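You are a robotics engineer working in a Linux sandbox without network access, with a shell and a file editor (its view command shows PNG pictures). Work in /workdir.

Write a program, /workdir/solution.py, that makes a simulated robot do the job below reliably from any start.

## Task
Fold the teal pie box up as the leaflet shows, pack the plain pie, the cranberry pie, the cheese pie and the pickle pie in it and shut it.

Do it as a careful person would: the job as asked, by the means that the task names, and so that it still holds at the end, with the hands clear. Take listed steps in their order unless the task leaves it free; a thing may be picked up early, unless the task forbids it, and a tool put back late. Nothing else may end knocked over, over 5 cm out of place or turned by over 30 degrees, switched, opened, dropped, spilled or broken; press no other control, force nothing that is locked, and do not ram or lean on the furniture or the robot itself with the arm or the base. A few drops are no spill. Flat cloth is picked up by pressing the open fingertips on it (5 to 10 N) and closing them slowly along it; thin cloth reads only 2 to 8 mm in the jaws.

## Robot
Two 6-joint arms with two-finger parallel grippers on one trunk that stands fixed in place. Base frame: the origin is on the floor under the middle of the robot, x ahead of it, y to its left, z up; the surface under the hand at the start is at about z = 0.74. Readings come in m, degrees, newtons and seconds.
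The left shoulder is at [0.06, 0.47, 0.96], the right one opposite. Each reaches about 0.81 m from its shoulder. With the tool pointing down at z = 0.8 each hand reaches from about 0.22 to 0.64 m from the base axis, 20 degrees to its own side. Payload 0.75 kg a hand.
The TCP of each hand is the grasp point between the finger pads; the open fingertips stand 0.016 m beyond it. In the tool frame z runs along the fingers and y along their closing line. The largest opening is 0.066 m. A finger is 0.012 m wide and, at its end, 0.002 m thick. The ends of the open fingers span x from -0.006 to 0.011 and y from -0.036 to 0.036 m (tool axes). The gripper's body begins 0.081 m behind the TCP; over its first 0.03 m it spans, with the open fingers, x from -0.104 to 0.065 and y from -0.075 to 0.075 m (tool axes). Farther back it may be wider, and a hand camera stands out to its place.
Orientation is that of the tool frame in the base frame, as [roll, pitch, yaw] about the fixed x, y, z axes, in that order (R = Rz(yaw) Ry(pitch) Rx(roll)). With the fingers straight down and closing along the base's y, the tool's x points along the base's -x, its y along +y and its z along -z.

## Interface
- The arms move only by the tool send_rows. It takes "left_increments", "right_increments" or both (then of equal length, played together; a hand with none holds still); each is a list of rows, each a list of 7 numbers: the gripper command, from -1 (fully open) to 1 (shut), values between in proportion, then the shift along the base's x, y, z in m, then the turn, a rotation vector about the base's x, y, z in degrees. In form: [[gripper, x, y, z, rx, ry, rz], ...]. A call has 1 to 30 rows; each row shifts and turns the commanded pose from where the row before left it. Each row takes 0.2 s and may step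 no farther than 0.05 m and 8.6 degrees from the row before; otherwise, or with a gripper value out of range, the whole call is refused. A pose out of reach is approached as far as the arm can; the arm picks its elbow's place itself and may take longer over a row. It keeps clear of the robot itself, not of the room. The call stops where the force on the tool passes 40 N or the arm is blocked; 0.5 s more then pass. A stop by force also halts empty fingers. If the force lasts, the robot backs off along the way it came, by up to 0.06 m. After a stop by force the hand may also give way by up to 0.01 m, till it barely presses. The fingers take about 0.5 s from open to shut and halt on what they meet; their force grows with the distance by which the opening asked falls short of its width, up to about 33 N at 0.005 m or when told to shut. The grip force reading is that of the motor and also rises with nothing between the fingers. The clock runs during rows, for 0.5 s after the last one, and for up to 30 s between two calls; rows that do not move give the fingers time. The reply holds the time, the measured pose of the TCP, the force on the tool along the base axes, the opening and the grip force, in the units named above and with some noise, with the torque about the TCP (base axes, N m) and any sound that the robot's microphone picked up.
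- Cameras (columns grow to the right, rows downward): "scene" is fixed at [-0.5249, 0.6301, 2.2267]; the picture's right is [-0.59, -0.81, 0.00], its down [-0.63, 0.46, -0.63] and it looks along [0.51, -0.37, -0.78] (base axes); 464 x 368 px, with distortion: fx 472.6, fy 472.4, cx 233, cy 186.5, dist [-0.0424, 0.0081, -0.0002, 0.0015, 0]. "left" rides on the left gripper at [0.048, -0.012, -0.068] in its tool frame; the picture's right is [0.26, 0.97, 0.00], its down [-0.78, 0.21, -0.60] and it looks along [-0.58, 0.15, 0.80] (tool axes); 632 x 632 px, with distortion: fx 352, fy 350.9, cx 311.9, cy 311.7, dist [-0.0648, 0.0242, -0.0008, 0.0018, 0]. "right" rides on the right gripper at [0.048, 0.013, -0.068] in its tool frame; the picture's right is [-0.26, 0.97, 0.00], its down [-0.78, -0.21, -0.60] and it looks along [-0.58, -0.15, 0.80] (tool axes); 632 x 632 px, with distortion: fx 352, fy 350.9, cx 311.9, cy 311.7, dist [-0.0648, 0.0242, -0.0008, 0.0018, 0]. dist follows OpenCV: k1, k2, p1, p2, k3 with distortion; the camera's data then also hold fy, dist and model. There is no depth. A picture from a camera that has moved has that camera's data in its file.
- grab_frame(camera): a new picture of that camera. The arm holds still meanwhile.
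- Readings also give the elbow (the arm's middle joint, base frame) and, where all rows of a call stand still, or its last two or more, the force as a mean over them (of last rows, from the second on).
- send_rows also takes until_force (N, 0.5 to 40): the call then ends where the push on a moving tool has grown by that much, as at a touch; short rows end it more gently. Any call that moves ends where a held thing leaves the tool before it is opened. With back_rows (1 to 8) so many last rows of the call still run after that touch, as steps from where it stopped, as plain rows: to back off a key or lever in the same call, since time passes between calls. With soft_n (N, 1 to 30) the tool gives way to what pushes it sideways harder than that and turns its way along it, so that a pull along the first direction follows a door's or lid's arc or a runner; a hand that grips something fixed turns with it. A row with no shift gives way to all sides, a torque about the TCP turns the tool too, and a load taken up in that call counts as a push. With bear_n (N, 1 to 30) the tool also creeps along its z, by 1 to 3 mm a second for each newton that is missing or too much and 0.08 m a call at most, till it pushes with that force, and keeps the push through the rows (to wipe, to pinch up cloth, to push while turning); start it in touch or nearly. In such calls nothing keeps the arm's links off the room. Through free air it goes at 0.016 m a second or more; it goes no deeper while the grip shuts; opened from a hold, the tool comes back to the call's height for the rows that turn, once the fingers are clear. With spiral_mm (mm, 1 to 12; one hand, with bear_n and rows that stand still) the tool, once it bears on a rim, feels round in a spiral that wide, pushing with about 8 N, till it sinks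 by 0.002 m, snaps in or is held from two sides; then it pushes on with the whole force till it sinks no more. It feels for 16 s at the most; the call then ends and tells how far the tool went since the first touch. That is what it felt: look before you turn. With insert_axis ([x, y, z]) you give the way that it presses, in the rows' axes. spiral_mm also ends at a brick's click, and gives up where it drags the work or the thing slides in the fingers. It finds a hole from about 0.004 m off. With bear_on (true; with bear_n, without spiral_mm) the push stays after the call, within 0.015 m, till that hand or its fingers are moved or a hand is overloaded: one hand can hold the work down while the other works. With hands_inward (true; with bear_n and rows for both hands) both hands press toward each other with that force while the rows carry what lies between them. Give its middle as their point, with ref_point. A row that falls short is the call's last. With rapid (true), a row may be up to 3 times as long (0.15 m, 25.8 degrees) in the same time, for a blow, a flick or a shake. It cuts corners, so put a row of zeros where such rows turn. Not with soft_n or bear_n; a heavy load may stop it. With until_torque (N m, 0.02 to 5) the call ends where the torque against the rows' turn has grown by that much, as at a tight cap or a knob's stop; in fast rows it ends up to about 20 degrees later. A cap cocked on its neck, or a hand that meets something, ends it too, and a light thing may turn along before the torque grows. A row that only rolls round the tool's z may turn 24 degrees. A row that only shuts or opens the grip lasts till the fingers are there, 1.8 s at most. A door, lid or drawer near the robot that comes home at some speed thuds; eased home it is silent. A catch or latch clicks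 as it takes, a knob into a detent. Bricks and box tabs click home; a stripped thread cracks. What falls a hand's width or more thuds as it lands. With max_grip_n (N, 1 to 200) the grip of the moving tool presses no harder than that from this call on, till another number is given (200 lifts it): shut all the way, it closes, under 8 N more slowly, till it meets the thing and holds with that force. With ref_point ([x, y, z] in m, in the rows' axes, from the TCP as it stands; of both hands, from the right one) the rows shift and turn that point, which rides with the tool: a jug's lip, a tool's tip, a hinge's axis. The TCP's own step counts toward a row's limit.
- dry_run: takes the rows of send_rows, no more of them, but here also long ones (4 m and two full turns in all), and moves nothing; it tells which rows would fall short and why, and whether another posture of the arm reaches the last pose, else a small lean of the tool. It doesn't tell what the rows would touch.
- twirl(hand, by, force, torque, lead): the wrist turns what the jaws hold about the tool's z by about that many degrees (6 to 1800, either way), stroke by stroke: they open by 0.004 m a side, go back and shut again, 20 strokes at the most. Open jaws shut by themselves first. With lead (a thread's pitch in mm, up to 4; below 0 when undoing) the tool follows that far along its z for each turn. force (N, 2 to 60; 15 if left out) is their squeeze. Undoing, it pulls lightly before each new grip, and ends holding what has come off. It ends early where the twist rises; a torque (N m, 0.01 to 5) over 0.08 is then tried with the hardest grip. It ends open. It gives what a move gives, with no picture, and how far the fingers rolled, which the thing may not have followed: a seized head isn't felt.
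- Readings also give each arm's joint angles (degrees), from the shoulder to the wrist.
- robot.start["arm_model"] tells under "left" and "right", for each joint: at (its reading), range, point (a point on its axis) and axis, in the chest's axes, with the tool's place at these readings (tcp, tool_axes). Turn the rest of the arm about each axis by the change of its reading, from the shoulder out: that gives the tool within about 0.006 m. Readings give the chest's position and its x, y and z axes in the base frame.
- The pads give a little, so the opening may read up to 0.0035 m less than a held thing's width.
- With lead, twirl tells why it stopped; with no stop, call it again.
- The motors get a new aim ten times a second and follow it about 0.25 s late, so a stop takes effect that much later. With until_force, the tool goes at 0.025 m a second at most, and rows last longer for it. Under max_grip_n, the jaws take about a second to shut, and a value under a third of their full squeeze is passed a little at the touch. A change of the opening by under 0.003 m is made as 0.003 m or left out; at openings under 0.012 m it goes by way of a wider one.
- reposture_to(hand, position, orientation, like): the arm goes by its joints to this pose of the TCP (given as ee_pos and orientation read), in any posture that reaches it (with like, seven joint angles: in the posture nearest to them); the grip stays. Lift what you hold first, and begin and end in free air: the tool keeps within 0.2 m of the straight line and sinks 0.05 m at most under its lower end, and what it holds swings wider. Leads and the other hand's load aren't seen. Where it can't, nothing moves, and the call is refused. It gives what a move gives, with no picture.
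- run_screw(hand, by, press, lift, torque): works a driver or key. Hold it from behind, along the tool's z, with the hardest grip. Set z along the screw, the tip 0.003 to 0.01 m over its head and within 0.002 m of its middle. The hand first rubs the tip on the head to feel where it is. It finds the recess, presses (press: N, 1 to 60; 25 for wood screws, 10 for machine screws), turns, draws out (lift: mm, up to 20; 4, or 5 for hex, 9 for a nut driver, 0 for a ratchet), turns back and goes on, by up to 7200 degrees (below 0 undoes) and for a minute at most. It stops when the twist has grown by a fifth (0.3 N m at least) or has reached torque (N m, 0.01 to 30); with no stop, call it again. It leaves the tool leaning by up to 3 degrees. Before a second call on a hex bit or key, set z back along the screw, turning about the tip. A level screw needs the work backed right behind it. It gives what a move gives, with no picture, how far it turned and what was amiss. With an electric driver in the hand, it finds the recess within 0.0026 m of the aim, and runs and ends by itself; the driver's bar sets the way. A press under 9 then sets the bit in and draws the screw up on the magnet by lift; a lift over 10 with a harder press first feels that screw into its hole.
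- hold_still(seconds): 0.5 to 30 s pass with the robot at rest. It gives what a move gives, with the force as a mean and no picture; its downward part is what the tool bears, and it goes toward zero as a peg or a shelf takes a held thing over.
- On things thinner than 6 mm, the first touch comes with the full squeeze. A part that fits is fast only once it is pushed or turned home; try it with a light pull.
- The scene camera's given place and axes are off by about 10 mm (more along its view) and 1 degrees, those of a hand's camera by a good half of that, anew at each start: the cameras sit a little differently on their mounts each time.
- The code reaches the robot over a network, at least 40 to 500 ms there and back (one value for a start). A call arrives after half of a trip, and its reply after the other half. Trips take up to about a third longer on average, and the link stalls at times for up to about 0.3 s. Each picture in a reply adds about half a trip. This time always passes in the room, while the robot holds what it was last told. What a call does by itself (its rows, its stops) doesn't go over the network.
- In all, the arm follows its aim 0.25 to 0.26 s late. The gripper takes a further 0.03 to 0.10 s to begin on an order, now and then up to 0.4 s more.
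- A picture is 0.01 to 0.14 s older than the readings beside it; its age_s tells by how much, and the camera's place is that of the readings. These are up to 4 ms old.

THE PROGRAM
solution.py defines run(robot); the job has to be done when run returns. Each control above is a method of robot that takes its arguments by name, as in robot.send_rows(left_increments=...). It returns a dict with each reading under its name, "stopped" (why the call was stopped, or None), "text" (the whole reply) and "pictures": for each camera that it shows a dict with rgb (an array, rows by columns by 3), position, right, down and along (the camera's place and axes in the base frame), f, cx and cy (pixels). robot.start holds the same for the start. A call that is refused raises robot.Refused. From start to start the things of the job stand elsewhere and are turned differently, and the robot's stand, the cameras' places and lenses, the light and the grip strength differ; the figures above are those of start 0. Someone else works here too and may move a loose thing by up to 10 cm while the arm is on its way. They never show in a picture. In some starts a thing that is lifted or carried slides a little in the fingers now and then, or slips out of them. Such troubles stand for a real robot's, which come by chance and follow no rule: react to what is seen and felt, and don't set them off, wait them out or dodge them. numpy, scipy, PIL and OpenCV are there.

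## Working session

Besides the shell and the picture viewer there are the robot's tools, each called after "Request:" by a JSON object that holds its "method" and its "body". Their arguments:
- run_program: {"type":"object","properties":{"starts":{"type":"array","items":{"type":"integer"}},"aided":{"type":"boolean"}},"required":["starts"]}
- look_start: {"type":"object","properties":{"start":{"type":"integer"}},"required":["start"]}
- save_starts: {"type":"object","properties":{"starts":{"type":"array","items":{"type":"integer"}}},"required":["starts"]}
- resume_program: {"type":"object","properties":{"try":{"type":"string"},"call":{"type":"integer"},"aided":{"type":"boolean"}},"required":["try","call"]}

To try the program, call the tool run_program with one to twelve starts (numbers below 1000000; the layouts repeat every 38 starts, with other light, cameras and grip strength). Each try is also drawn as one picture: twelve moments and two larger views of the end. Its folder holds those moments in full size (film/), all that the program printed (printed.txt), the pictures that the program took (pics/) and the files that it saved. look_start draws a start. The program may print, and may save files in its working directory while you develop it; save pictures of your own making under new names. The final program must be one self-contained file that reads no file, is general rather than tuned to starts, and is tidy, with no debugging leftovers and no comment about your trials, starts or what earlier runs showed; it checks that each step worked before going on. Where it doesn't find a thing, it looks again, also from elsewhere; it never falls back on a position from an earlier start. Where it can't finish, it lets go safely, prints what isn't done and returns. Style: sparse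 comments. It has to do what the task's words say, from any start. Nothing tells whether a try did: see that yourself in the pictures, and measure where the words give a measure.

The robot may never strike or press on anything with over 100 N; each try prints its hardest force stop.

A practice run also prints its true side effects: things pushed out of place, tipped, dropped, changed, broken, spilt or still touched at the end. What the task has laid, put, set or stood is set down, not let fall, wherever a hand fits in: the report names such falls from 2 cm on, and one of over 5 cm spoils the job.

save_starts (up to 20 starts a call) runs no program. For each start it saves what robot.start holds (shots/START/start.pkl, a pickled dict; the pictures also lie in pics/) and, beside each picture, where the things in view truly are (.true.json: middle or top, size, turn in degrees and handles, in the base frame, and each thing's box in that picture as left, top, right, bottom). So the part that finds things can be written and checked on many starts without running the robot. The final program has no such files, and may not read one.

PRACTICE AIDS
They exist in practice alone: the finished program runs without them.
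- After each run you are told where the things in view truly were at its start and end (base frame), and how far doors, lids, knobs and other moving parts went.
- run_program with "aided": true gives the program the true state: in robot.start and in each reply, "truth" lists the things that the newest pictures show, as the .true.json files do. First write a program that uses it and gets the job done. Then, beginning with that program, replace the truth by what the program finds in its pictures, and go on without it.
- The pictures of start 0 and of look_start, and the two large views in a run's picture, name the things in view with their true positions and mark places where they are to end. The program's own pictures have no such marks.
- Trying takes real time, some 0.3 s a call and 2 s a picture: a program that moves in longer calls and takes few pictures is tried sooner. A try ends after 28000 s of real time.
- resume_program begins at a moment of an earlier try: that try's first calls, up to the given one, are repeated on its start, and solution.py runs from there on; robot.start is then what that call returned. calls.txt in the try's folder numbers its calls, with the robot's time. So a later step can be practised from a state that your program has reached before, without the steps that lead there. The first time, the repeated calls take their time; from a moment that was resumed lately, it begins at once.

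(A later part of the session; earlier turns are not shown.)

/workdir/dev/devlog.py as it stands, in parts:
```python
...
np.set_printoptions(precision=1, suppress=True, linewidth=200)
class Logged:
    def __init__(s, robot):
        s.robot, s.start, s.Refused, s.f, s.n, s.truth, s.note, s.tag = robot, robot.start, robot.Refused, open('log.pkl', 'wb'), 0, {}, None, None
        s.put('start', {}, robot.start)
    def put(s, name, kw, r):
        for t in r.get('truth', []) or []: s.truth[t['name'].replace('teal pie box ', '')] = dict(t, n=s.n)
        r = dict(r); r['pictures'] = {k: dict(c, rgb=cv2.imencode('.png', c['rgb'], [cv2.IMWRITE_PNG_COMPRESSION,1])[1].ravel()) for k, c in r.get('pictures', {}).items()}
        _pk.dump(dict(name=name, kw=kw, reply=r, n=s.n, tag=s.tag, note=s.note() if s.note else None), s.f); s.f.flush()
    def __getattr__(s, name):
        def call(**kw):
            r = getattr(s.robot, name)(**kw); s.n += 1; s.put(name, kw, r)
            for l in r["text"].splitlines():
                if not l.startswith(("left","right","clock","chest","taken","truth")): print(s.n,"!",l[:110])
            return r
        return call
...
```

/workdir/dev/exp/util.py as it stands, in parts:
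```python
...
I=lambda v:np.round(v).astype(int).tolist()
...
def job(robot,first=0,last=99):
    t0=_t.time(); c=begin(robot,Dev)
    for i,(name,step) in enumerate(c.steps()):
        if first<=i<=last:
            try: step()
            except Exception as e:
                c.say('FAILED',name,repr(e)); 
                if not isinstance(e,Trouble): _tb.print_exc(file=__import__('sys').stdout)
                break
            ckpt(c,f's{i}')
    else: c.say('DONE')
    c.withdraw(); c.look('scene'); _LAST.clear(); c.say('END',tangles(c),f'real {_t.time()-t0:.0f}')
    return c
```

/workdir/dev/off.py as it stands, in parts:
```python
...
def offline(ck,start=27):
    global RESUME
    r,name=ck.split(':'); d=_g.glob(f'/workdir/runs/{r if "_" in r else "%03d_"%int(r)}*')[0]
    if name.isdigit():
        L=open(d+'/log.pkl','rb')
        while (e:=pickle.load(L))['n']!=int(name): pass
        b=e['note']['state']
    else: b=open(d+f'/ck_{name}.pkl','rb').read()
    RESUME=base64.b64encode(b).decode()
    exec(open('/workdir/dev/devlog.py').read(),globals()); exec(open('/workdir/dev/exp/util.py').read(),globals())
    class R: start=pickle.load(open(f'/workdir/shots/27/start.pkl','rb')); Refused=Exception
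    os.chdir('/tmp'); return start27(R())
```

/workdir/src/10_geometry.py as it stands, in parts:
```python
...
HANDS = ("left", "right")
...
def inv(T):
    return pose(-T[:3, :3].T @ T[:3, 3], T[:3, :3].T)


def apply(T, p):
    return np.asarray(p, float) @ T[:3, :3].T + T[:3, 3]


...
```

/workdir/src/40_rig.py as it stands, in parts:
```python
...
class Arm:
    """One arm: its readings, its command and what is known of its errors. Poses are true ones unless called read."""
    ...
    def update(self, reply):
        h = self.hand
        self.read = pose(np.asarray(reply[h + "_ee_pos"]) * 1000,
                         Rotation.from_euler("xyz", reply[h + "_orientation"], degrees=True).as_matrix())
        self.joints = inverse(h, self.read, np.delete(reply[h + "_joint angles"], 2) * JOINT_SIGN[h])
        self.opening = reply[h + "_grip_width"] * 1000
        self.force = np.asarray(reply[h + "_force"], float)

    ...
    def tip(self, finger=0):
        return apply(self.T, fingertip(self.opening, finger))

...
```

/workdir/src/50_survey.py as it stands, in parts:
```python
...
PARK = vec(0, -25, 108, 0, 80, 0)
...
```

Request:
{"method": "run_program", "body": {"starts": [27,20,2,12,33,11], "aided": true}}

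```text
start 27: the program ran to its end; ended at 168 s after 67 calls; force stops 0; side effects: none; picture: runs/057_start27/film.png
truly, at the start (base frame, m): teal pie box middle [0.365, 0.06, 0.741], turned -12.0 degrees; plain pie middle [0.466, -0.345, 0.76], turned 100.0 degrees; teal pie box inside top [0.366, 0.062, 0.743], turned -12.0 degrees; cranberry pie middle [0.45, -0.258, 0.76], turned 140.0 degrees; cheese pie middle [0.379, -0.36, 0.76], turned -180.0 degrees; pickle pie middle [0.363, -0.274, 0.76], turned -140.0 degrees; teal pie box left front ear middle [0.235, -0.032, 0.741], turned to -0.0 degrees (shut 90.0, open 0.0); teal pie box left side middle [0.258, 0.082, 0.741], turned to 0.0 degrees (shut 90.0, open 0.0); teal pie box front wall middle [0.342, -0.052, 0.741], turned to -0.0 degrees (shut 90.0, open 0.0); teal pie box wall top middle [0.337, -0.077, 0.741], turned to 0.0 degrees (shut 90.0, open 0.0); teal pie box inner wall middle [0.332, -0.102, 0.741], turned to 0.0 degrees (shut 90.0, open 0.0); pie tray middle [0.415, -0.309, 0.744], turned 100.0 degrees; teal pie box right front ear middle [0.449, -0.076, 0.741], turned to -0.0 degrees (shut 90.0, open 0.0); teal pie box left back ear middle [0.281, 0.194, 0.741], turned to 0.0 degrees (shut 90.0, open 0.0); teal pie box right side middle [0.472, 0.039, 0.741], turned to 0.0 degrees (shut 90.0, open 0.0); teal pie box back wall middle [0.388, 0.172, 0.741], turned to -0.0 degrees (shut 90.0, open 0.0)
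truly, at the end (base frame, m): teal pie box middle [0.322, 0.085, 0.742], turned -18.0 degrees; plain pie middle [0.466, -0.345, 0.76], turned 100.0 degrees; teal pie box inside top [0.322, 0.087, 0.743], turned -18.0 degrees; cranberry pie middle [0.45, -0.258, 0.76], turned 140.0 degrees; cheese pie middle [0.379, -0.36, 0.76], turned -180.0 degrees; pickle pie middle [0.363, -0.274, 0.76], turned -140.0 degrees; teal pie box lid flap middle [0.425, 0.396, 0.741], turned to 0.0 degrees (shut 90.0, open 0.0); teal pie box left lid wing middle [0.299, 0.331, 0.742], turned to 0.0 degrees (shut 90.0, open 0.0); pie tray middle [0.415, -0.309, 0.744], turned 100.0 degrees; teal pie box lid middle [0.392, 0.297, 0.741], turned to 0.0 degrees (shut 90.0, open 0.0); teal pie box right lid wing middle [0.488, 0.268, 0.742], turned to 0.0 degrees (shut 90.0, open 0.0); teal pie box left back ear middle [0.254, 0.227, 0.742], turned to 0.0 degrees (shut 90.0, open 0.0)
truly, parts that move: teal pie box left front ear turns from 90 (shut) to 0 (open) degrees: -0 at the start, -0 to -0 on the way, -0 at the end; teal pie box left side turns from 90 (shut) to 0 (open) degrees: 0 at the start, 0 to 0 on the way, -0 at the end; teal pie box front wall turns from 90 (shut) to 0 (open) degrees: -0 at the start, -0 to -0 on the way, 0 at the end; teal pie box wall top turns from 90 (shut) to 0 (open) degrees: 0 at the start, -0.1 to 0.2 on the way, -0.1 at the end; teal pie box inner wall turns from 90 (shut) to 0 (open) degrees: 0 at the start, 0 to 0.3 on the way, 0.3 at the end; teal pie box right front ear turns from 90 (shut) to 0 (open) degrees: -0 at the start, -0 to 0.2 on the way, 0 at the end; teal pie box left back ear turns from 90 (shut) to 0 (open) degrees: 0 at the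 start, 0 to 0 on the way, 0 at the end; teal pie box right side turns from 90 (shut) to 0 (open) degrees: 0 at the start, 0 to 0 on the way, 0 at the end
44 CKPT s0
44 == the side+ wall is not up
44 PLAN 1.46 r+1 at [120, -118, 21] z [-27, 38, -88] y [96, 9, -26] ease 16 hold [-30, -108]
50   moved r [-1.1 -3.9] 0.3 box=366,59,-11
55   drive False lag [ 56.1 -24.1   4.2] box=325,87,-18
60 FAILED folding up the sides TypeError("can't multiply sequence by non-int of type 'numpy.bool'")
Traceback (most recent call last):
  File "solution.py", line 2465, in job
    try: step()
         ~~~~^^
  File "solution.py", line 2333, in <lambda>
    ("folding up the sides", lambda: [self.fold_side(s * far()) for s in (1, -1)]),
                                      ~~~~~~~~~~~~~~^^^^^^^^^^^
  File "solution.py", line 2240, in fold_side
    self.work(f"the {name} wall is not up", lambda a: a[name] > 84, {name: (0, 108)} | {e.panel: (-60, 45) for e in ears}, stroke, 8)
    ~~~~~~~~~^^^^^^^^^^^^^^^^^^^^^^^^^^^^^^^^^^^^^^^^^^^^^^^^^^^^^^^^^^^^^^^^^^^^^^^^^^^^^^^^^^^^^^^^^^^^^^^^^^^^^^^^^^^^^^^^^^^^^^^^
  File "solution.py", line 2453, in work
    c.say('==',what); super().work(what,*a)
                      ~~~~~~~~~~~~^^^^^^^^^
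  File "solution.py", line 2221, in work
    self.inspect(hand, doubts)
    ~~~~~~~~~~~~^^^^^^^^^^^^^^
  File "solution.py", line 2434, in inspect
    c.say('SEE',hand[0],I(c.box.T[:2,3]),round(c.box.yaw),' '.join(f'{k}={a[k]:.0f}/{t.get(k,np.nan):.0f}'+'!'*(abs(a[k]-t.get(k,a[k]))>4.5) for k in CREASES if k in doubts or abs(a[k]-t.get(k,a[k]))>4.5),'||',tangles(c,doubts))
                                                          ~~~~~~~~^^^^^^^^^^^^^^^^^^^^^^^^^^^^^^^^^^^^^^^^^^^^^^^^^^^^^^^^^^^^^^^^^^^^^^^^^^^^^^^^^^^^^^^^^^^^^^^^^^^^^^^^^^^^^^^^^^^^^^^^^^^^^^^^^^^^^^^^^^
  File "solution.py", line 2434, in <genexpr>
    c.say('SEE',hand[0],I(c.box.T[:2,3]),round(c.box.yaw),' '.join(f'{k}={a[k]:.0f}/{t.get(k,np.nan):.0f}'+'!'*(abs(a[k]-t.get(k,a[k]))>4.5) for k in CREASES if k in doubts or abs(a[k]-t.get(k,a[k]))>4.5),'||',tangles(c,doubts))
                                                                                                           ~~~^^~~~~~~~~~~~~~~~~~~~~~~~~~~~~
TypeError: can't multiply sequence by non-int of type 'numpy.bool'
67 END box=322,85,-18 real 162

start 20: the program ran to its end; ended at 212 s after 92 calls; force stops 1, the hardest at 40 N; side effects: none; picture: runs/057_start20/film.png
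truly, at the start (base frame, m): teal pie box middle [0.405, 0.061, 0.741], turned -8.0 degrees; plain pie middle [0.414, -0.319, 0.76], turned 100.0 degrees; teal pie box inside top [0.405, 0.063, 0.743], turned -8.0 degrees; cranberry pie middle [0.399, -0.232, 0.76], turned 140.0 degrees; cheese pie middle [0.328, -0.334, 0.76], turned 180.0 degrees; pickle pie middle [0.313, -0.247, 0.76], turned -140.0 degrees; teal pie box left front ear middle [0.281, -0.04, 0.741], turned to -0.0 degrees (shut 90.0, open 0.0); teal pie box left side middle [0.297, 0.075, 0.741], turned to 0.0 degrees (shut 90.0, open 0.0); pie tray middle [0.364, -0.283, 0.744], turned 100.0 degrees; teal pie box front wall middle [0.39, -0.052, 0.741], turned to -0.0 degrees (shut 90.0, open 0.0); teal pie box wall top middle [0.386, -0.078, 0.741], turned to 0.0 degrees (shut 90.0, open 0.0); teal pie box inner wall middle [0.383, -0.103, 0.741], turned to 0.0 degrees (shut 90.0, open 0.0); teal pie box left back ear middle [0.312, 0.188, 0.741], turned to 0.0 degrees (shut 90.0, open 0.0); teal pie box right front ear middle [0.498, -0.069, 0.741], turned to -0.0 degrees (shut 90.0, open 0.0); teal pie box back wall middle [0.42, 0.174, 0.741], turned to -0.0 degrees (shut 90.0, open 0.0); teal pie box right side middle [0.513, 0.047, 0.741], turned to 0.0 degrees (shut 90.0, open 0.0)
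truly, at the end (base frame, m): teal pie box middle [0.329, 0.088, 0.742], turned -12.0 degrees; plain pie middle [0.414, -0.319, 0.76], turned 100.0 degrees; teal pie box inside top [0.329, 0.089, 0.743], turned -12.0 degrees; cranberry pie middle [0.399, -0.232, 0.76], turned 140.0 degrees; cheese pie middle [0.328, -0.334, 0.76], turned 180.0 degrees; pickle pie middle [0.313, -0.247, 0.76], turned -140.0 degrees; teal pie box lid flap middle [0.398, 0.408, 0.742], turned to 0.0 degrees (shut 90.0, open 0.0); teal pie box left lid wing middle [0.279, 0.33, 0.742], turned to 0.0 degrees (shut 90.0, open 0.0); teal pie box lid middle [0.376, 0.306, 0.741], turned to 0.0 degrees (shut 90.0, open 0.0); pie tray middle [0.364, -0.283, 0.744], turned 100.0 degrees; teal pie box right lid wing middle [0.474, 0.288, 0.742], turned to 0.0 degrees (shut 90.0, open 0.0); teal pie box left back ear middle [0.246, 0.222, 0.742], turned to 0.0 degrees (shut 90.0, open 0.0)
truly, parts that move: teal pie box left front ear turns from 90 (shut) to 0 (open) degrees: -0 at the start, -0 to 0.1 on the way, 0.1 at the end; teal pie box left side turns from 90 (shut) to 0 (open) degrees: 0 at the start, 0 to 0.2 on the way, 0.2 at the end; teal pie box front wall turns from 90 (shut) to 0 (open) degrees: -0 at the start, -0 to -0 on the way, -0 at the end; teal pie box wall top turns from 90 (shut) to 0 (open) degrees: 0 at the start, 0 to 0 on the way, -0 at the end; teal pie box inner wall turns from 90 (shut) to 0 (open) degrees: 0 at the start, 0 to 0 on the way, 0 at the end; teal pie box left back ear turns from 90 (shut) to 0 (open) degrees: 0 at the start, 0 to 0 on the way, 0 at the end; teal pie box right front ear turns from 90 (shut) to 0 (open) degrees: -0 at the start,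 -0 to -0 on the way, 0 at the end; teal pie box back wall turns from 90 (shut) to 0 (open) degrees: -0 at the start, -0 to -0 on the way, -0 at the end
ion, another exception occurred:

Traceback (most recent call last):
  File "solution.py", line 2465, in job
    try: step()
         ~~~~^^
  File "solution.py", line 2333, in <lambda>
    ("folding up the sides", lambda: [self.fold_side(s * far()) for s in (1, -1)]),
                                      ~~~~~~~~~~~~~~^^^^^^^^^^^
  File "solution.py", line 2240, in fold_side
    self.work(f"the {name} wall is not up", lambda a: a[name] > 84, {name: (0, 108)} | {e.panel: (-60, 45) for e in ears}, stroke, 8)
    ~~~~~~~~~^^^^^^^^^^^^^^^^^^^^^^^^^^^^^^^^^^^^^^^^^^^^^^^^^^^^^^^^^^^^^^^^^^^^^^^^^^^^^^^^^^^^^^^^^^^^^^^^^^^^^^^^^^^^^^^^^^^^^^^^
  File "solution.py", line 2453, in work
    c.say('==',what); super().work(what,*a)
                      ~~~~~~~~~~~~^^^^^^^^^
  File "solution.py", line 2224, in work
    self.recover(doubts)
    ~~~~~~~~~~~~^^^^^^^^
  File "solution.py", line 2450, in recover
    def recover(c,doubts): c.say('RECOVER',_tb.format_exc().splitlines()[-1][:150]); super().recover(doubts)
                                                                                     ~~~~~~~~~~~~~~~^^^^^^^^
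  File "solution.py", line 2206, in recover
    return self.inspect(hand, doubts, 2)
           ~~~~~~~~~~~~^^^^^^^^^^^^^^^^^
  File "solution.py", line 2434, in inspect
    c.say('SEE',hand[0],I(c.box.T[:2,3]),round(c.box.yaw),' '.join(f'{k}={a[k]:.0f}/{t.get(k,np.nan):.0f}'+'!'*(abs(a[k]-t.get(k,a[k]))>4.5) for k in CREASES if k in doubts or abs(a[k]-t.get(k,a[k]))>4.5),'||',tangles(c,doubts))
                                                          ~~~~~~~~^^^^^^^^^^^^^^^^^^^^^^^^^^^^^^^^^^^^^^^^^^^^^^^^^^^^^^^^^^^^^^^^^^^^^^^^^^^^^^^^^^^^^^^^^^^^^^^^^^^^^^^^^^^^^^^^^^^^^^^^^^^^^^^^^^^^^^^^^^
  File "solution.py", line 2434, in <genexpr>
    c.say('SEE',hand[0],I(c.box.T[:2,3]),round(c.box.yaw),' '.join(f'{k}={a[k]:.0f}/{t.get(k,np.nan):.0f}'+'!'*(abs(a[k]-t.get(k,a[k]))>4.5) for k in CREASES if k in doubts or abs(a[k]-t.get(k,a[k]))>4.5),'||',tangles(c,doubts))
                                                                                                           ~~~^^~~~~~~~~~~~~~~~~~~~~~~~~~~~~
TypeError: can't multiply sequence by non-int of type 'numpy.bool'
86 ! stops so far: 1, the hardest at 40 N
87 ! stops so far: 1, the hardest at 40 N
88 ! stops so far: 1, the hardest at 40 N
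89 ! stops so far: 1, the hardest at 40 N
90 ! stops so far: 1, the hardest at 40 N
91 ! stops so far: 1, the hardest at 40 N
92 END box=329,88,-12 real 186

start 2: the program ran to its end; ended at 204 s after 72 calls; force stops 0; side effects: none; picture: runs/057_start2/film.png
truly, at the start (base frame, m): teal pie box middle [0.469, 0.039, 0.741], turned 8.0 degrees; plain pie middle [0.446, -0.243, 0.76], turned 157.0 degrees; teal pie box inside top [0.469, 0.041, 0.743], turned 8.0 degrees; cranberry pie middle [0.365, -0.209, 0.76], turned -163.0 degrees; cheese pie middle [0.411, -0.324, 0.76], turned -123.0 degrees; pickle pie middle [0.33, -0.29, 0.76], turned -83.0 degrees; teal pie box left side middle [0.361, 0.023, 0.741], turned to 0.0 degrees (shut 90.0, open 0.0); teal pie box left back ear middle [0.345, 0.136, 0.741], turned to 0.0 degrees (shut 90.0, open 0.0); teal pie box back wall middle [0.452, 0.152, 0.741], turned to -0.0 degrees (shut 90.0, open 0.0); teal pie box left front ear middle [0.378, -0.092, 0.741], turned to -0.0 degrees (shut 90.0, open 0.0); teal pie box left lid wing middle [0.338, 0.249, 0.741], turned to 0.0 degrees (shut 90.0, open 0.0); teal pie box front wall middle [0.486, -0.074, 0.741], turned to -0.0 degrees (shut 90.0, open 0.0); teal pie box lid middle [0.437, 0.26, 0.741], turned to 0.0 degrees (shut 90.0, open 0.0); teal pie box wall top middle [0.49, -0.099, 0.741], turned to 0.0 degrees (shut 90.0, open 0.0); teal pie box right side middle [0.577, 0.055, 0.741], turned to 0.0 degrees (shut 90.0, open 0.0); pie tray middle [0.388, -0.266, 0.744], turned 157.0 degrees
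truly, at the end (base frame, m): teal pie box middle [0.397, 0.053, 0.742], turned 10.0 degrees; plain pie middle [0.446, -0.243, 0.76], turned 157.0 degrees; teal pie box inside top [0.397, 0.055, 0.743], turned 10.0 degrees; cranberry pie middle [0.365, -0.209, 0.76], turned -163.0 degrees; cheese pie middle [0.411, -0.324, 0.76], turned -123.0 degrees; pickle pie middle [0.33, -0.29, 0.76], turned -83.0 degrees; teal pie box lid flap middle [0.34, 0.376, 0.741], turned to 0.0 degrees (shut 90.0, open 0.0); teal pie box lid middle [0.358, 0.273, 0.741], turned to 0.0 degrees (shut 90.0, open 0.0); pie tray middle [0.388, -0.266, 0.744], turned 157.0 degrees; teal pie box right lid wing middle [0.456, 0.294, 0.742], turned to 0.0 degrees (shut 90.0, open 0.0); teal pie box left lid wing middle [0.26, 0.259, 0.742], turned to 0.0 degrees (shut 90.0, open 0.0)
truly, parts that move: teal pie box left side turns from 90 (shut) to 0 (open) degrees: 0 at the start, 0 to 0 on the way, 0 at the end; teal pie box left back ear turns from 90 (shut) to 0 (open) degrees: 0 at the start, 0 to 0 on the way, 0 at the end; teal pie box back wall turns from 90 (shut) to 0 (open) degrees: -0 at the start, -0 to -0 on the way, -0 at the end; teal pie box left front ear turns from 90 (shut) to 0 (open) degrees: -0 at the start, -0 to -0 on the way, 0 at the end; teal pie box left lid wing turns from 90 (shut) to 0 (open) degrees: 0 at the start, 0 to 0 on the way, 0 at the end; teal pie box front wall turns from 90 (shut) to 0 (open) degrees: -0 at the start, -0 to -0 on the way, 0 at the end; teal pie box lid turns from 90 (shut) to 0 (open) degrees: 0 at the start, 0 to 0 on the way, 0 at the end; teal pie box wall top turns from 90 (shut) to 0 (open) degrees: 0 at the start, 0 to 0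 on the way, 0 at the end
41 CKPT s0
41 == the side+ wall is not up
41 SLIDE to [400, 60] 24
42 PLAN 0.60 l+0 at [1, 0, 21] z [32, -25, -91] y [62, 78, 0] ease 18 
51 SEE l [409, 55] 9  || box=408,58,9
51 PLAN 2.16 l-1 at [120, 118, 21] z [-26, -39, -88] y [-96, 5, 26] ease 18 hold [-30, 106]
55   moved r [8.7 2. ] 1.0 
57   moved l [-7.4  0.3] -1.0 
63   drive False lag [40.2 24.9  5.2] side+=1 box=397,53,10
66 FAILED folding up the sides TypeError("can't multiply sequence by non-int of type 'numpy.bool'")
Traceback (most recent call last):
  File "solution.py", line 2465, in job
    try: step()
         ~~~~^^
  File "solution.py", line 2333, in <lambda>
    ("folding up the sides", lambda: [self.fold_side(s * far()) for s in (1, -1)]),
                                      ~~~~~~~~~~~~~~^^^^^^^^^^^
  File "solution.py", line 2240, in fold_side
    self.work(f"the {name} wall is not up", lambda a: a[name] > 84, {name: (0, 108)} | {e.panel: (-60, 45) for e in ears}, stroke, 8)
    ~~~~~~~~~^^^^^^^^^^^^^^^^^^^^^^^^^^^^^^^^^^^^^^^^^^^^^^^^^^^^^^^^^^^^^^^^^^^^^^^^^^^^^^^^^^^^^^^^^^^^^^^^^^^^^^^^^^^^^^^^^^^^^^^^
  File "solution.py", line 2453, in work
    c.say('==',what); super().work(what,*a)
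                      ~~~~~~~~~~~~^^^^^^^^^
  File "solution.py", line 2221, in work
    self.inspect(hand, doubts)
    ~~~~~~~~~~~~^^^^^^^^^^^^^^
  File "solution.py", line 2434, in inspect
    c.say('SEE',hand[0],I(c.box.T[:2,3]),round(c.box.yaw),' '.join(f'{k}={a[k]:.0f}/{t.get(k,np.nan):.0f}'+'!'*(abs(a[k]-t.get(k,a[k]))>4.5) for k in CREASES if k in doubts or abs(a[k]-t.get(k,a[k]))>4.5),'||',tangles(c,doubts))
                                                          ~~~~~~~~^^^^^^^^^^^^^^^^^^^^^^^^^^^^^^^^^^^^^^^^^^^^^^^^^^^^^^^^^^^^^^^^^^^^^^^^^^^^^^^^^^^^^^^^^^^^^^^^^^^^^^^^^^^^^^^^^^^^^^^^^^^^^^^^^^^^^^^^^^
  File "solution.py", line 2434, in <genexpr>
    c.say('SEE',hand[0],I(c.box.T[:2,3]),round(c.box.yaw),' '.join(f'{k}={a[k]:.0f}/{t.get(k,np.nan):.0f}'+'!'*(abs(a[k]-t.get(k,a[k]))>4.5) for k in CREASES if k in doubts or abs(a[k]-t.get(k,a[k]))>4.5),'||',tangles(c,doubts))
                                                                                                           ~~~^^~~~~~~~~~~~~~~~~~~~~~~~~~~~~
TypeError: can't multiply sequence by non-int of type 'numpy.bool'
72 END box=397,53,10 real 185

start 12: the program ran to its end; ended at 215 s after 86 calls; force stops 0; side effects: none; picture: runs/057_start12/film.png
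truly, at the start (base frame, m): teal pie box middle [0.431, 0.066, 0.741], turned 9.0 degrees; plain pie middle [0.34, -0.254, 0.76], turned -92.0 degrees; teal pie box inside top [0.43, 0.067, 0.743], turned 9.0 degrees; cranberry pie middle [0.337, -0.342, 0.76], turned -52.0 degrees; cheese pie middle [0.428, -0.257, 0.76], turned -12.0 degrees; pickle pie middle [0.425, -0.345, 0.76], turned 28.0 degrees; teal pie box left side middle [0.323, 0.049, 0.741], turned to 0.0 degrees (shut 90.0, open 0.0); pie tray middle [0.383, -0.299, 0.744], turned -92.0 degrees; teal pie box left front ear middle [0.341, -0.067, 0.741], turned to -0.0 degrees (shut 90.0, open 0.0); teal pie box left back ear middle [0.305, 0.161, 0.741], turned to 0.0 degrees (shut 90.0, open 0.0); teal pie box front wall middle [0.448, -0.047, 0.741], turned to -0.0 degrees (shut 90.0, open 0.0); teal pie box wall top middle [0.453, -0.073, 0.741], turned to -0.0 degrees (shut 90.0, open 0.0); teal pie box inner wall middle [0.456, -0.098, 0.741], turned to 0.0 degrees (shut 90.0, open 0.0); teal pie box back wall middle [0.413, 0.179, 0.741], turned to -0.0 degrees (shut 90.0, open 0.0); teal pie box right side middle [0.538, 0.083, 0.741], turned to 0.0 degrees (shut 90.0, open 0.0); teal pie box right front ear middle [0.557, -0.033, 0.741], turned to -0.0 degrees (shut 90.0, open 0.0)
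truly, at the end (base frame, m): teal pie box middle [0.355, 0.059, 0.742], turned 7.0 degrees; plain pie middle [0.34, -0.254, 0.76], turned -92.0 degrees; teal pie box inside top [0.355, 0.061, 0.743], turned 7.0 degrees; cranberry pie middle [0.337, -0.342, 0.76], turned -52.0 degrees; cheese pie middle [0.428, -0.257, 0.76], turned -12.0 degrees; pickle pie middle [0.425, -0.345, 0.76], turned 28.0 degrees; teal pie box lid flap middle [0.316, 0.385, 0.741], turned to -0.0 degrees (shut 90.0, open 0.0); pie tray middle [0.383, -0.299, 0.744], turned -92.0 degrees; teal pie box lid middle [0.328, 0.281, 0.741], turned to 0.0 degrees (shut 90.0, open 0.0); teal pie box right lid wing middle [0.427, 0.296, 0.742], turned to 0.1 degrees (shut 90.0, open 0.0); teal pie box left lid wing middle [0.229, 0.272, 0.742], turned to 0.0 degrees (shut 90.0, open 0.0)
truly, parts that move: teal pie box left side turns from 90 (shut) to 0 (open) degrees: 0 at the start, 0 to 0.1 on the way, 0.1 at the end; teal pie box left front ear turns from 90 (shut) to 0 (open) degrees: -0 at the start, -0 to -0 on the way, 0 at the end; teal pie box left back ear turns from 90 (shut) to 0 (open) degrees: 0 at the start, 0 to 0 on the way, 0 at the end; teal pie box front wall turns from 90 (shut) to 0 (open) degrees: -0 at the start, -0 to -0 on the way, 0 at the end; teal pie box wall top turns from 90 (shut) to 0 (open) degrees: -0 at the start, -0 to -0 on the way, -0 at the end; teal pie box inner wall turns from 90 (shut) to 0 (open) degrees: 0 at the start, 0 to 0 on the way, -0 at the end; teal pie box back wall turns from 90 (shut) to 0 (open) degrees: -0 at the start, -0 to -0 on the way, -0 at the end; teal pie box right side turns from 90 (shut) to 0 (open) degrees: 0 at the start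, 0 to 2.4 on the way, 1 at the end
51 CKPT s0
51 == the side+ wall is not up
51 SLIDE to [355, 60] 24
53 PLAN 0.49 l+0 at [3, -4, 20] z [12, -17, -98] y [80, 60, 0] ease 22 
62 SEE l [369, 58] 5  || box=363,62,6
62 PLAN 1.65 l-1 at [120, 114, 22] z [-24, -26, -93] y [-97, -1, 25] ease 21 hold [-30, 106]
77   drive False lag [37.4 20.9  6. ] side+=1 box=355,59,7
80 FAILED folding up the sides TypeError("can't multiply sequence by non-int of type 'numpy.bool'")
Traceback (most recent call last):
  File "solution.py", line 2465, in job
    try: step()
         ~~~~^^
  File "solution.py", line 2333, in <lambda>
    ("folding up the sides", lambda: [self.fold_side(s * far()) for s in (1, -1)]),
                                      ~~~~~~~~~~~~~~^^^^^^^^^^^
  File "solution.py", line 2240, in fold_side
    self.work(f"the {name} wall is not up", lambda a: a[name] > 84, {name: (0, 108)} | {e.panel: (-60, 45) for e in ears}, stroke, 8)
    ~~~~~~~~~^^^^^^^^^^^^^^^^^^^^^^^^^^^^^^^^^^^^^^^^^^^^^^^^^^^^^^^^^^^^^^^^^^^^^^^^^^^^^^^^^^^^^^^^^^^^^^^^^^^^^^^^^^^^^^^^^^^^^^^^
  File "solution.py", line 2453, in work
    c.say('==',what); super().work(what,*a)
                      ~~~~~~~~~~~~^^^^^^^^^
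  File "solution.py", line 2221, in work
    self.inspect(hand, doubts)
    ~~~~~~~~~~~~^^^^^^^^^^^^^^
  File "solution.py", line 2434, in inspect
    c.say('SEE',hand[0],I(c.box.T[:2,3]),round(c.box.yaw),' '.join(f'{k}={a[k]:.0f}/{t.get(k,np.nan):.0f}'+'!'*(abs(a[k]-t.get(k,a[k]))>4.5) for k in CREASES if k in doubts or abs(a[k]-t.get(k,a[k]))>4.5),'||',tangles(c,doubts))
                                                          ~~~~~~~~^^^^^^^^^^^^^^^^^^^^^^^^^^^^^^^^^^^^^^^^^^^^^^^^^^^^^^^^^^^^^^^^^^^^^^^^^^^^^^^^^^^^^^^^^^^^^^^^^^^^^^^^^^^^^^^^^^^^^^^^^^^^^^^^^^^^^^^^^^
  File "solution.py", line 2434, in <genexpr>
    c.say('SEE',hand[0],I(c.box.T[:2,3]),round(c.box.yaw),' '.join(f'{k}={a[k]:.0f}/{t.get(k,np.nan):.0f}'+'!'*(abs(a[k]-t.get(k,a[k]))>4.5) for k in CREASES if k in doubts or abs(a[k]-t.get(k,a[k]))>4.5),'||',tangles(c,doubts))
                                                                                                           ~~~^^~~~~~~~~~~~~~~~~~~~~~~~~~~~~
TypeError: can't multiply sequence by non-int of type 'numpy.bool'
86 END box=355,59,7 real 189

start 33: the program ran to its end; ended at 165 s after 75 calls; force stops 0; side effects: none; picture: runs/057_start33/film.png
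truly, at the start (base frame, m): teal pie box middle [0.369, 0.134, 0.741], turned -17.0 degrees; plain pie middle [0.377, -0.301, 0.76], turned 136.0 degrees; teal pie box inside top [0.37, 0.135, 0.743], turned -17.0 degrees; cranberry pie middle [0.314, -0.24, 0.76], turned 175.0 degrees; cheese pie middle [0.316, -0.364, 0.76], turned -144.0 degrees; pickle pie middle [0.253, -0.303, 0.76], turned -105.0 degrees; teal pie box inner wall middle [0.321, -0.024, 0.741], turned to 0.0 degrees (shut 90.0, open 0.0); teal pie box wall top middle [0.328, 0.0, 0.741], turned to -0.0 degrees (shut 90.0, open 0.0); teal pie box front wall middle [0.336, 0.025, 0.741], turned to -0.0 degrees (shut 90.0, open 0.0); teal pie box left front ear middle [0.231, 0.054, 0.741], turned to -0.0 degrees (shut 90.0, open 0.0); teal pie box right front ear middle [0.439, -0.01, 0.741], turned to -0.0 degrees (shut 90.0, open 0.0); pie tray middle [0.315, -0.302, 0.744], turned 136.0 degrees; teal pie box left side middle [0.265, 0.166, 0.741], turned to 0.0 degrees (shut 90.0, open 0.0); teal pie box right side middle [0.474, 0.102, 0.741], turned to 0.0 degrees (shut 90.0, open 0.0); teal pie box back wall middle [0.403, 0.243, 0.741], turned to -0.0 degrees (shut 90.0, open 0.0); teal pie box left back ear middle [0.298, 0.274, 0.741], turned to 0.0 degrees (shut 90.0, open 0.0)
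truly, at the end (base frame, m): teal pie box middle [0.369, 0.134, 0.742], turned -17.0 degrees; plain pie middle [0.377, -0.301, 0.76], turned 136.0 degrees; teal pie box inside top [0.37, 0.135, 0.743], turned -17.0 degrees; cranberry pie middle [0.314, -0.24, 0.76], turned 175.0 degrees; pickle pie middle [0.253, -0.303, 0.76], turned -105.0 degrees; teal pie box left lid wing middle [0.341, 0.379, 0.741], turned to 0.0 degrees (shut 90.0, open 0.0); teal pie box lid flap middle [0.466, 0.447, 0.741], turned to 0.0 degrees (shut 90.0, open 0.0); teal pie box lid middle [0.435, 0.347, 0.741], turned to 0.0 degrees (shut 90.0, open 0.0); pie tray middle [0.315, -0.302, 0.744], turned 136.0 degrees; teal pie box left back ear middle [0.299, 0.275, 0.742], turned to -0.0 degrees (shut 90.0, open 0.0); teal pie box back wall middle [0.403, 0.243, 0.741], turned to -0.0 degrees (shut 90.0, open 0.0); teal pie box right lid wing middle [0.531, 0.32, 0.741], turned to -0.0 degrees (shut 90.0, open 0.0)
truly, parts that move: teal pie box inner wall turns from 90 (shut) to 0 (open) degrees: 0 at the start, 0 to 0 on the way, 0 at the end; teal pie box wall top turns from 90 (shut) to 0 (open) degrees: -0 at the start, -0 to -0 on the way, -0 at the end; teal pie box front wall turns from 90 (shut) to 0 (open) degrees: -0 at the start, -0 to -0 on the way, 0 at the end; teal pie box left front ear turns from 90 (shut) to 0 (open) degrees: -0 at the start, -0 to -0 on the way, 0 at the end; teal pie box right front ear turns from 90 (shut) to 0 (open) degrees: -0 at the start, -0 to 32.1 on the way, 12.6 at the end; teal pie box left side turns from 90 (shut) to 0 (open) degrees: 0 at the start, 0 to 0 on the way, 0 at the end; teal pie box right side turns from 90 (shut) to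 0 (open) degrees: 0 at the start, 0 to 36.4 on the way, 14.5 at the end; teal pie box back wall turns from 90 (shut) to 0 (open) degrees: -0 at the start, -0 to -0 on the way, -0 at the end
49 CKPT s0
49 == the side+ wall is not up
49 PLAN 1.59 r+1 at [120, -119, 21] z [-23, 52, -82] y [96, -2, -28] ease 16 hold [-28, -111]
65   drive True lag [ 3.8  0.1 -2.8] side+=36 fear+=32 box=369,134,-17
70 FAILED folding up the sides TypeError("can't multiply sequence by non-int of type 'numpy.bool'")
Traceback (most recent call last):
  File "solution.py", line 2465, in job
    try: step()
         ~~~~^^
  File "solution.py", line 2333, in <lambda>
    ("folding up the sides", lambda: [self.fold_side(s * far()) for s in (1, -1)]),
                                      ~~~~~~~~~~~~~~^^^^^^^^^^^
  File "solution.py", line 2240, in fold_side
    self.work(f"the {name} wall is not up", lambda a: a[name] > 84, {name: (0, 108)} | {e.panel: (-60, 45) for e in ears}, stroke, 8)
    ~~~~~~~~~^^^^^^^^^^^^^^^^^^^^^^^^^^^^^^^^^^^^^^^^^^^^^^^^^^^^^^^^^^^^^^^^^^^^^^^^^^^^^^^^^^^^^^^^^^^^^^^^^^^^^^^^^^^^^^^^^^^^^^^^
  File "solution.py", line 2453, in work
    c.say('==',what); super().work(what,*a)
                      ~~~~~~~~~~~~^^^^^^^^^
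  File "solution.py", line 2221, in work
    self.inspect(hand, doubts)
    ~~~~~~~~~~~~^^^^^^^^^^^^^^
  File "solution.py", line 2434, in inspect
    c.say('SEE',hand[0],I(c.box.T[:2,3]),round(c.box.yaw),' '.join(f'{k}={a[k]:.0f}/{t.get(k,np.nan):.0f}'+'!'*(abs(a[k]-t.get(k,a[k]))>4.5) for k in CREASES if k in doubts or abs(a[k]-t.get(k,a[k]))>4.5),'||',tangles(c,doubts))
                                                          ~~~~~~~~^^^^^^^^^^^^^^^^^^^^^^^^^^^^^^^^^^^^^^^^^^^^^^^^^^^^^^^^^^^^^^^^^^^^^^^^^^^^^^^^^^^^^^^^^^^^^^^^^^^^^^^^^^^^^^^^^^^^^^^^^^^^^^^^^^^^^^^^^^
  File "solution.py", line 2434, in <genexpr>
    c.say('SEE',hand[0],I(c.box.T[:2,3]),round(c.box.yaw),' '.join(f'{k}={a[k]:.0f}/{t.get(k,np.nan):.0f}'+'!'*(abs(a[k]-t.get(k,a[k]))>4.5) for k in CREASES if k in doubts or abs(a[k]-t.get(k,a[k]))>4.5),'||',tangles(c,doubts))
                                                                                                           ~~~^^~~~~~~~~~~~~~~~~~~~~~~~~~~~~
TypeError: can't multiply sequence by non-int of type 'numpy.bool'
75 END box=369,134,-17 real 159

start 11: the program ran to its end; ended at 174 s after 77 calls; force stops 0; side effects: none; picture: runs/057_start11/film.png
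truly, at the start (base frame, m): teal pie box middle [0.319, 0.141, 0.741], turned 11.0 degrees; plain pie middle [0.401, -0.197, 0.76], turned 144.0 degrees; teal pie box inside top [0.319, 0.142, 0.743], turned 11.0 degrees; cranberry pie middle [0.329, -0.145, 0.76], turned -176.0 degrees; cheese pie middle [0.35, -0.268, 0.76], turned -136.0 degrees; teal pie box front wall middle [0.341, 0.028, 0.741], turned to -0.0 degrees (shut 90.0, open 0.0); teal pie box wall top middle [0.346, 0.003, 0.741], turned to 0.0 degrees (shut 90.0, open 0.0); teal pie box inner wall middle [0.351, -0.022, 0.741], turned to 0.0 degrees (shut 90.0, open 0.0); teal pie box right front ear middle [0.448, 0.047, 0.741], turned to -0.0 degrees (shut 90.0, open 0.0); teal pie box left front ear middle [0.234, 0.005, 0.741], turned to -0.0 degrees (shut 90.0, open 0.0); teal pie box right side middle [0.426, 0.161, 0.741], turned to 0.0 degrees (shut 90.0, open 0.0); teal pie box left side middle [0.212, 0.12, 0.741], turned to 0.0 degrees (shut 90.0, open 0.0); teal pie box back wall middle [0.298, 0.253, 0.741], turned to -0.0 degrees (shut 90.0, open 0.0); teal pie box right back ear middle [0.405, 0.273, 0.741], turned to 0.0 degrees (shut 90.0, open 0.0); teal pie box left back ear middle [0.191, 0.231, 0.741], turned to 0.0 degrees (shut 90.0, open 0.0); pie tray middle [0.339, -0.207, 0.744], turned 144.0 degrees
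truly, at the end (base frame, m): teal pie box middle [0.318, 0.14, 0.742], turned 11.0 degrees; plain pie middle [0.401, -0.197, 0.76], turned 144.0 degrees; teal pie box inside top [0.318, 0.142, 0.743], turned 11.0 degrees; cranberry pie middle [0.329, -0.145, 0.76], turned -176.0 degrees; cheese pie middle [0.35, -0.268, 0.76], turned -136.0 degrees; pickle pie middle [0.278, -0.217, 0.76], turned -96.0 degrees; teal pie box lid flap middle [0.255, 0.462, 0.742], turned to 0.0 degrees (shut 90.0, open 0.0); teal pie box right lid wing middle [0.372, 0.382, 0.741], turned to -0.0 degrees (shut 90.0, open 0.0); teal pie box lid middle [0.275, 0.359, 0.742], turned to 0.1 degrees (shut 90.0, open 0.0); teal pie box right back ear middle [0.402, 0.273, 0.748], turned to -0.0 degrees (shut 90.0, open 0.0); teal pie box left lid wing middle [0.177, 0.343, 0.742], turned to 0.5 degrees (shut 90.0, open 0.0); teal pie box back wall middle [0.296, 0.252, 0.742], turned to -0.1 degrees (shut 90.0, open 0.0)
truly, parts that move: teal pie box front wall turns from 90 (shut) to 0 (open) degrees: -0 at the start, -0 to 3.9 on the way, 0 at the end; teal pie box wall top turns from 90 (shut) to 0 (open) degrees: 0 at the start, 0 to 0.2 on the way, 0.2 at the end; teal pie box inner wall turns from 90 (shut) to 0 (open) degrees: 0 at the start, 0 to 0 on the way, -0 at the end; teal pie box right front ear turns from 90 (shut) to 0 (open) degrees: -0 at the start, -0 to 31.7 on the way, 12.8 at the end; teal pie box left front ear turns from 90 (shut) to 0 (open) degrees: -0 at the start, -0 to 3.7 on the way, 0.9 at the end; teal pie box right side turns from 90 (shut) to 0 (open) degrees: 0 at the start, 0 to 42.6 on the way, 17.9 at the end; teal pie box left side turns from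 90 (shut) to 0 (open) degrees: 0 at the start, 0 to 0 on the way, 0 at the end; teal pie box back wall turns from 90 (shut) to 0 (open) degrees: -0 at the start, -1.7 to -0 on the way, -0.1 at the end
51 CKPT s0
51 == the side+ wall is not up
51 PLAN 1.52 l-1 at [119, -107, 21] z [-18, -54, -82] y [-95, -11, 28] ease 20 hold [-25, -115]
69   drive True lag [ 4.8 -0.2 -3.2] side+=43 fear-=4 fear+=31 front=4 back=-2 box=319,140,11/4
72 FAILED folding up the sides TypeError("can't multiply sequence by non-int of type 'numpy.bool'")
Traceback (most recent call last):
  File "solution.py", line 2465, in job
    try: step()
         ~~~~^^
  File "solution.py", line 2333, in <lambda>
    ("folding up the sides", lambda: [self.fold_side(s * far()) for s in (1, -1)]),
                                      ~~~~~~~~~~~~~~^^^^^^^^^^^
  File "solution.py", line 2240, in fold_side
    self.work(f"the {name} wall is not up", lambda a: a[name] > 84, {name: (0, 108)} | {e.panel: (-60, 45) for e in ears}, stroke, 8)
    ~~~~~~~~~^^^^^^^^^^^^^^^^^^^^^^^^^^^^^^^^^^^^^^^^^^^^^^^^^^^^^^^^^^^^^^^^^^^^^^^^^^^^^^^^^^^^^^^^^^^^^^^^^^^^^^^^^^^^^^^^^^^^^^^^
  File "solution.py", line 2453, in work
    c.say('==',what); super().work(what,*a)
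                      ~~~~~~~~~~~~^^^^^^^^^
  File "solution.py", line 2221, in work
    self.inspect(hand, doubts)
    ~~~~~~~~~~~~^^^^^^^^^^^^^^
  File "solution.py", line 2434, in inspect
    c.say('SEE',hand[0],I(c.box.T[:2,3]),round(c.box.yaw),' '.join(f'{k}={a[k]:.0f}/{t.get(k,np.nan):.0f}'+'!'*(abs(a[k]-t.get(k,a[k]))>4.5) for k in CREASES if k in doubts or abs(a[k]-t.get(k,a[k]))>4.5),'||',tangles(c,doubts))
                                                          ~~~~~~~~^^^^^^^^^^^^^^^^^^^^^^^^^^^^^^^^^^^^^^^^^^^^^^^^^^^^^^^^^^^^^^^^^^^^^^^^^^^^^^^^^^^^^^^^^^^^^^^^^^^^^^^^^^^^^^^^^^^^^^^^^^^^^^^^^^^^^^^^^^
  File "solution.py", line 2434, in <genexpr>
    c.say('SEE',hand[0],I(c.box.T[:2,3]),round(c.box.yaw),' '.join(f'{k}={a[k]:.0f}/{t.get(k,np.nan):.0f}'+'!'*(abs(a[k]-t.get(k,a[k]))>4.5) for k in CREASES if k in doubts or abs(a[k]-t.get(k,a[k]))>4.5),'||',tangles(c,doubts))
                                                                                                           ~~~^^~~~~~~~~~~~~~~~~~~~~~~~~~~~~
TypeError: can't multiply sequence by non-int of type 'numpy.bool'
77 END box=318,140,11 real 151
```

```bash
cd /workdir && python3 - <<'E'
s=open('dev/exp/util.py').read()
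s=s.replace("'!'*(abs(a[k]-t.get(k,a[k]))>4.5)","'!'*int(abs(a[k]-t.get(k,a[k]))>4.5)")
s=s.replace("_tb.print_exc(file=__import__('sys').stdout)","print(_tb.format_exc()[-900:])")
open('dev/exp/util.py','w').write(s)
s=open('dev/devlog.py').read()
s=s.replace("class Logged:","_OUT=open('dev.txt','a'); _print=print\ndef print(*a,**k): k.pop('flush',0); _print(*a,file=_OUT,flush=True,**k)\nclass Logged:",1)
s=s.replace('"taken","truth")','"taken","truth","stops so far")')
open('dev/devlog.py','w').write(s)
E
cat > dev/p.sh <<'E'
#!/bin/bash
# p.sh RUN [START] [pattern]
for d in /workdir/runs/$(printf %03d $((10#$1)))_start${2:-*}; do echo "#### $(basename $d)"; f=$d/dev.txt; [ -f $f ] || f=$d/printed.txt
grep -E "${3:-.}" $f | sed -e 's/  */ /g' -e 's/\. / /g' -e 's/\.\]/]/g' -e 's/\[ /[/g' -e 's/, /,/g' -e 's/ || $//' | cut -c1-200; done
E
cat > dev/calls.py <<'E'
"""calls.py RUN START FROM TO : tips in the believed box frame, goal-tip lag and force"""
exec(open('/workdir/dev/lib.py').read())
np.set_printoptions(precision=0,suppress=True)
d=f'/workdir/runs/{int(sys.argv[1]):03d}_start{sys.argv[2]}'; a,b=int(sys.argv[3]),int(sys.argv[4]); hands=sys.argv[5:] or HANDS
f=open(d+'/log.pkl','rb'); I=lambda v:' '.join(f'{x:.0f}' for x in v)
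while True:
    try: e=pickle.load(f)
    except EOFError: break
    if e['n']>b: break
    if e['n']<a or 'left_ee_pos' not in e['reply']: continue
    st=pickle.loads(e['note']['state']); B=inv(st['box'][0]); out=[]
    for h in hands:
        A=Arm(h,e['reply']); j=A.joints,A.opening,A.force; A.__dict__.update(st['arms'][h]); A.joints,A.opening,A.force=j
        if np.abs(A.aimed-PARK).max()>1: out.append(f"{h[0]} tip {I(apply(B,A.tip(A.finger)))} o{A.opening:.0f} lag {I(B[:3,:3]@A.lag)} push {I(B[:3,:3]@A.push)} F {I(B[:3,:3]@A.force)}")
    print(e['n'],' | '.join(out),e['reply']['stopped'] or '')
E
python3 dev/calls.py 57 27 48 56; echo; python3 dev/calls.py 57 12 53 78; echo; python3 dev/calls.py 57 33 54 66
```

```text
49 l tip -21 -111 6 o66 lag 0 -1 -2 push 0 0 -20 F -4 6 9 | r tip 120 -110 41 o44 lag -0 -1 -1 push 0 0 0 F 3 2 1 
51 l tip -20 -107 6 o66 lag -0 -1 -2 push 0 0 -20 F -3 5 10 | r tip 136 -107 2 o44 lag 1 -1 0 push 0 0 -3 F -1 -1 6 
52 l tip -20 -107 6 o66 lag -0 -1 -2 push 1 -0 -20 F -5 6 11 | r tip 132 -108 3 o44 lag -1 1 -0 push -1 -0 -2 F 10 5 -1 
53 l tip 10 -87 8 o66 lag -30 -21 -4 push 7 0 -20 F -2 4 3 | r tip 75 -82 3 o44 lag 55 -26 -1 push -12 -0 -2 F -1 -1 2 
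54 l tip 10 -87 8 o66 lag -30 -20 -4 push 7 -0 -20 F -2 3 2 | r tip 74 -83 6 o44 lag 56 -24 4 push -12 0 -0 F 5 6 -4 
56 l tip -2 -95 6 o66 lag -18 -12 -2 push 0 0 -20 F 5 -1 8 | r tip 89 -102 47 o44 lag 2 2 3 push 0 0 0 F 2 1 -4 

53  
54 l tip 3 -4 51 o66 lag -0 0 -2 push 0 0 0 F -3 4 2 
56 l tip 4 -5 6 o66 lag -1 1 -2 push 0 0 -12 F 2 -2 16 
57 l tip -76 14 6 o66 lag -1 -3 -2 push -4 1 -12 F 6 -5 6 
58 l tip -79 13 6 o65 lag -1 -6 -2 push -4 1 -12 F -3 15 23 
59 l tip -79 10 6 o65 lag 0 -5 -2 push -4 1 -12 F -3 15 22 
60 l tip 4 -6 52 o66 lag -1 2 -1 push 0 0 0 F -0 0 -4 
61 l tip 140 31 167 o66 lag -1 1 -2 push 0 0 0 F -4 3 1 
63 l tip 109 77 167 o66 lag -1 0 -2 push 0 0 0 F 1 -1 -0 | r tip -13 106 62 o66 lag 2 -3 -3 push 0 0 0 F -3 -7 2 
64 l tip 109 77 167 o66 lag -1 0 -2 push 0 0 0 F 2 -0 0 | r tip -22 116 55 o66 lag -0 -4 -4 push 0 0 0 F -2 -7 2 
65 l tip 109 77 167 o66 lag -1 0 -2 push 0 0 0 F 2 0 0 | r tip -24 110 46 o66 lag 2 2 5 push 0 0 0 F 1 0 1 
66 l tip 109 77 167 o66 lag -1 0 -2 push 0 0 0 F 1 0 0 | r tip -20 113 56 o66 lag -2 -1 -4 push 0 0 0 F 0 4 -3 
67 l tip 108 77 167 o66 lag -1 0 -2 push 0 0 0 F 0 -1 -1 | r tip -25 111 48 o66 lag 2 1 3 push 0 0 0 F 2 8 -4 
68 l tip 120 108 40 o44 lag 0 -1 -0 push 0 0 0 F 1 -1 2 | r tip -24 111 49 o66 lag 2 1 2 push 0 0 0 F -0 -0 0 
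70 l tip 121 108 39 o44 lag -0 -1 0 push 0 0 0 F 2 0 -2 | r tip -23 110 8 o66 lag 0 2 -1 push 0 0 -20 F 3 6 23 
72 l tip 137 109 3 o44 lag 0 -1 -1 push 0 0 -3 F -3 2 9 | r tip -23 108 8 o66 lag 1 2 -1 push 0 0 -20 F 2 4 24 
73 l tip 132 110 2 o44 lag -2 -2 -0 push -1 -0 -2 F 8 -3 -2 | r tip -20 106 7 o66 lag -3 5 -1 push 1 0 -20 F -2 -4 25 
74 l tip 126 110 3 o46 lag 5 -3 -1 push -12 -0 -2 F 9 3 5 | r tip 24 79 8 o66 lag -47 31 -2 push 7 0 -20 F 0 1 18 
75 l tip 123 109 8 o46 lag 8 -2 2 push -12 -0 -0 F 14 -1 -4 | r tip 24 79 8 o66 lag -47 31 -2 push 7 -0 -20 F -1 0 19 
76 l tip 84 86 10 o44 lag 37 21 6 push -12 0 -1 F 5 -3 -3 | r tip 24 80 8 o66 lag -47 31 -2 push 7 -0 -20 F -3 -4 20 
78 l tip 101 98 56 o44 lag -2 -1 0 push 0 0 0 F -0 -0 -4 | r tip -23 109 8 o66 lag 0 2 -1 push 0 0 -20 F 0 0 24 

55 l tip -16 -111 8 o66 lag -1 1 -2 push 0 0 -20 F 4 -1 22 | r tip 139 -108 5 o43 lag -1 -0 -2 push 0 0 -3 F -3 -6 10 
56 l tip -16 -111 8 o66 lag -1 1 -2 push 1 0 -20 F 3 -4 25 | r tip 135 -109 6 o44 lag -5 1 -2 push -1 -0 -2 F 7 6 -1 
57 l tip -16 -111 8 o66 lag -1 1 -2 push 7 0 -20 F -11 1 22 | r tip 132 -109 5 o46 lag 0 1 -2 push -12 -0 -2 F 15 -1 2 
58 l tip -16 -111 8 o66 lag -1 1 -2 push 7 0 -20 F -9 -1 24 | r tip 131 -109 13 o46 lag 0 1 -2 push -12 0 -0 F 18 5 -4 
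59 l tip -16 -111 8 o66 lag -1 1 -2 push 7 0 -20 F -10 0 23 | r tip 130 -108 19 o46 lag 0 1 -1 push -12 0 -1 F 18 5 -3 
60 l tip -16 -111 8 o66 lag -1 1 -2 push 8 0 -20 F -9 -1 22 | r tip 127 -108 26 o46 lag 0 1 -1 push -13 -0 -2 F 16 3 -1 
61 l tip -16 -111 8 o66 lag -1 1 -2 push 7 -0 -20 F -7 0 21 | r tip 124 -107 33 o46 lag 1 1 -3 push -12 0 -4 F 16 5 1 
62 l tip -16 -111 8 o66 lag -1 1 -2 push 7 0 -20 F -8 -2 21 | r tip 122 -107 35 o46 lag 1 1 -2 push -12 0 -5 F 15 5 1 
63 l tip -16 -111 8 o66 lag -1 1 -2 push 7 0 -20 F -7 1 21 | r tip 117 -106 41 o46 lag 4 0 -4 push -11 -0 -6 F 15 5 3 
64 l tip -16 -111 8 o66 lag -1 1 -2 push 6 -0 -20 F -7 -1 21 | r tip 115 -106 42 o46 lag 4 0 -3 push -11 0 -7 F 13 3 5 
66 l tip -16 -111 8 o66 lag -1 1 -2 push 0 0 -20 F 0 -0 25 | r tip 133 -105 52 o44 lag -0 -0 1 push 0 0 0 F -5 -6 1 
```

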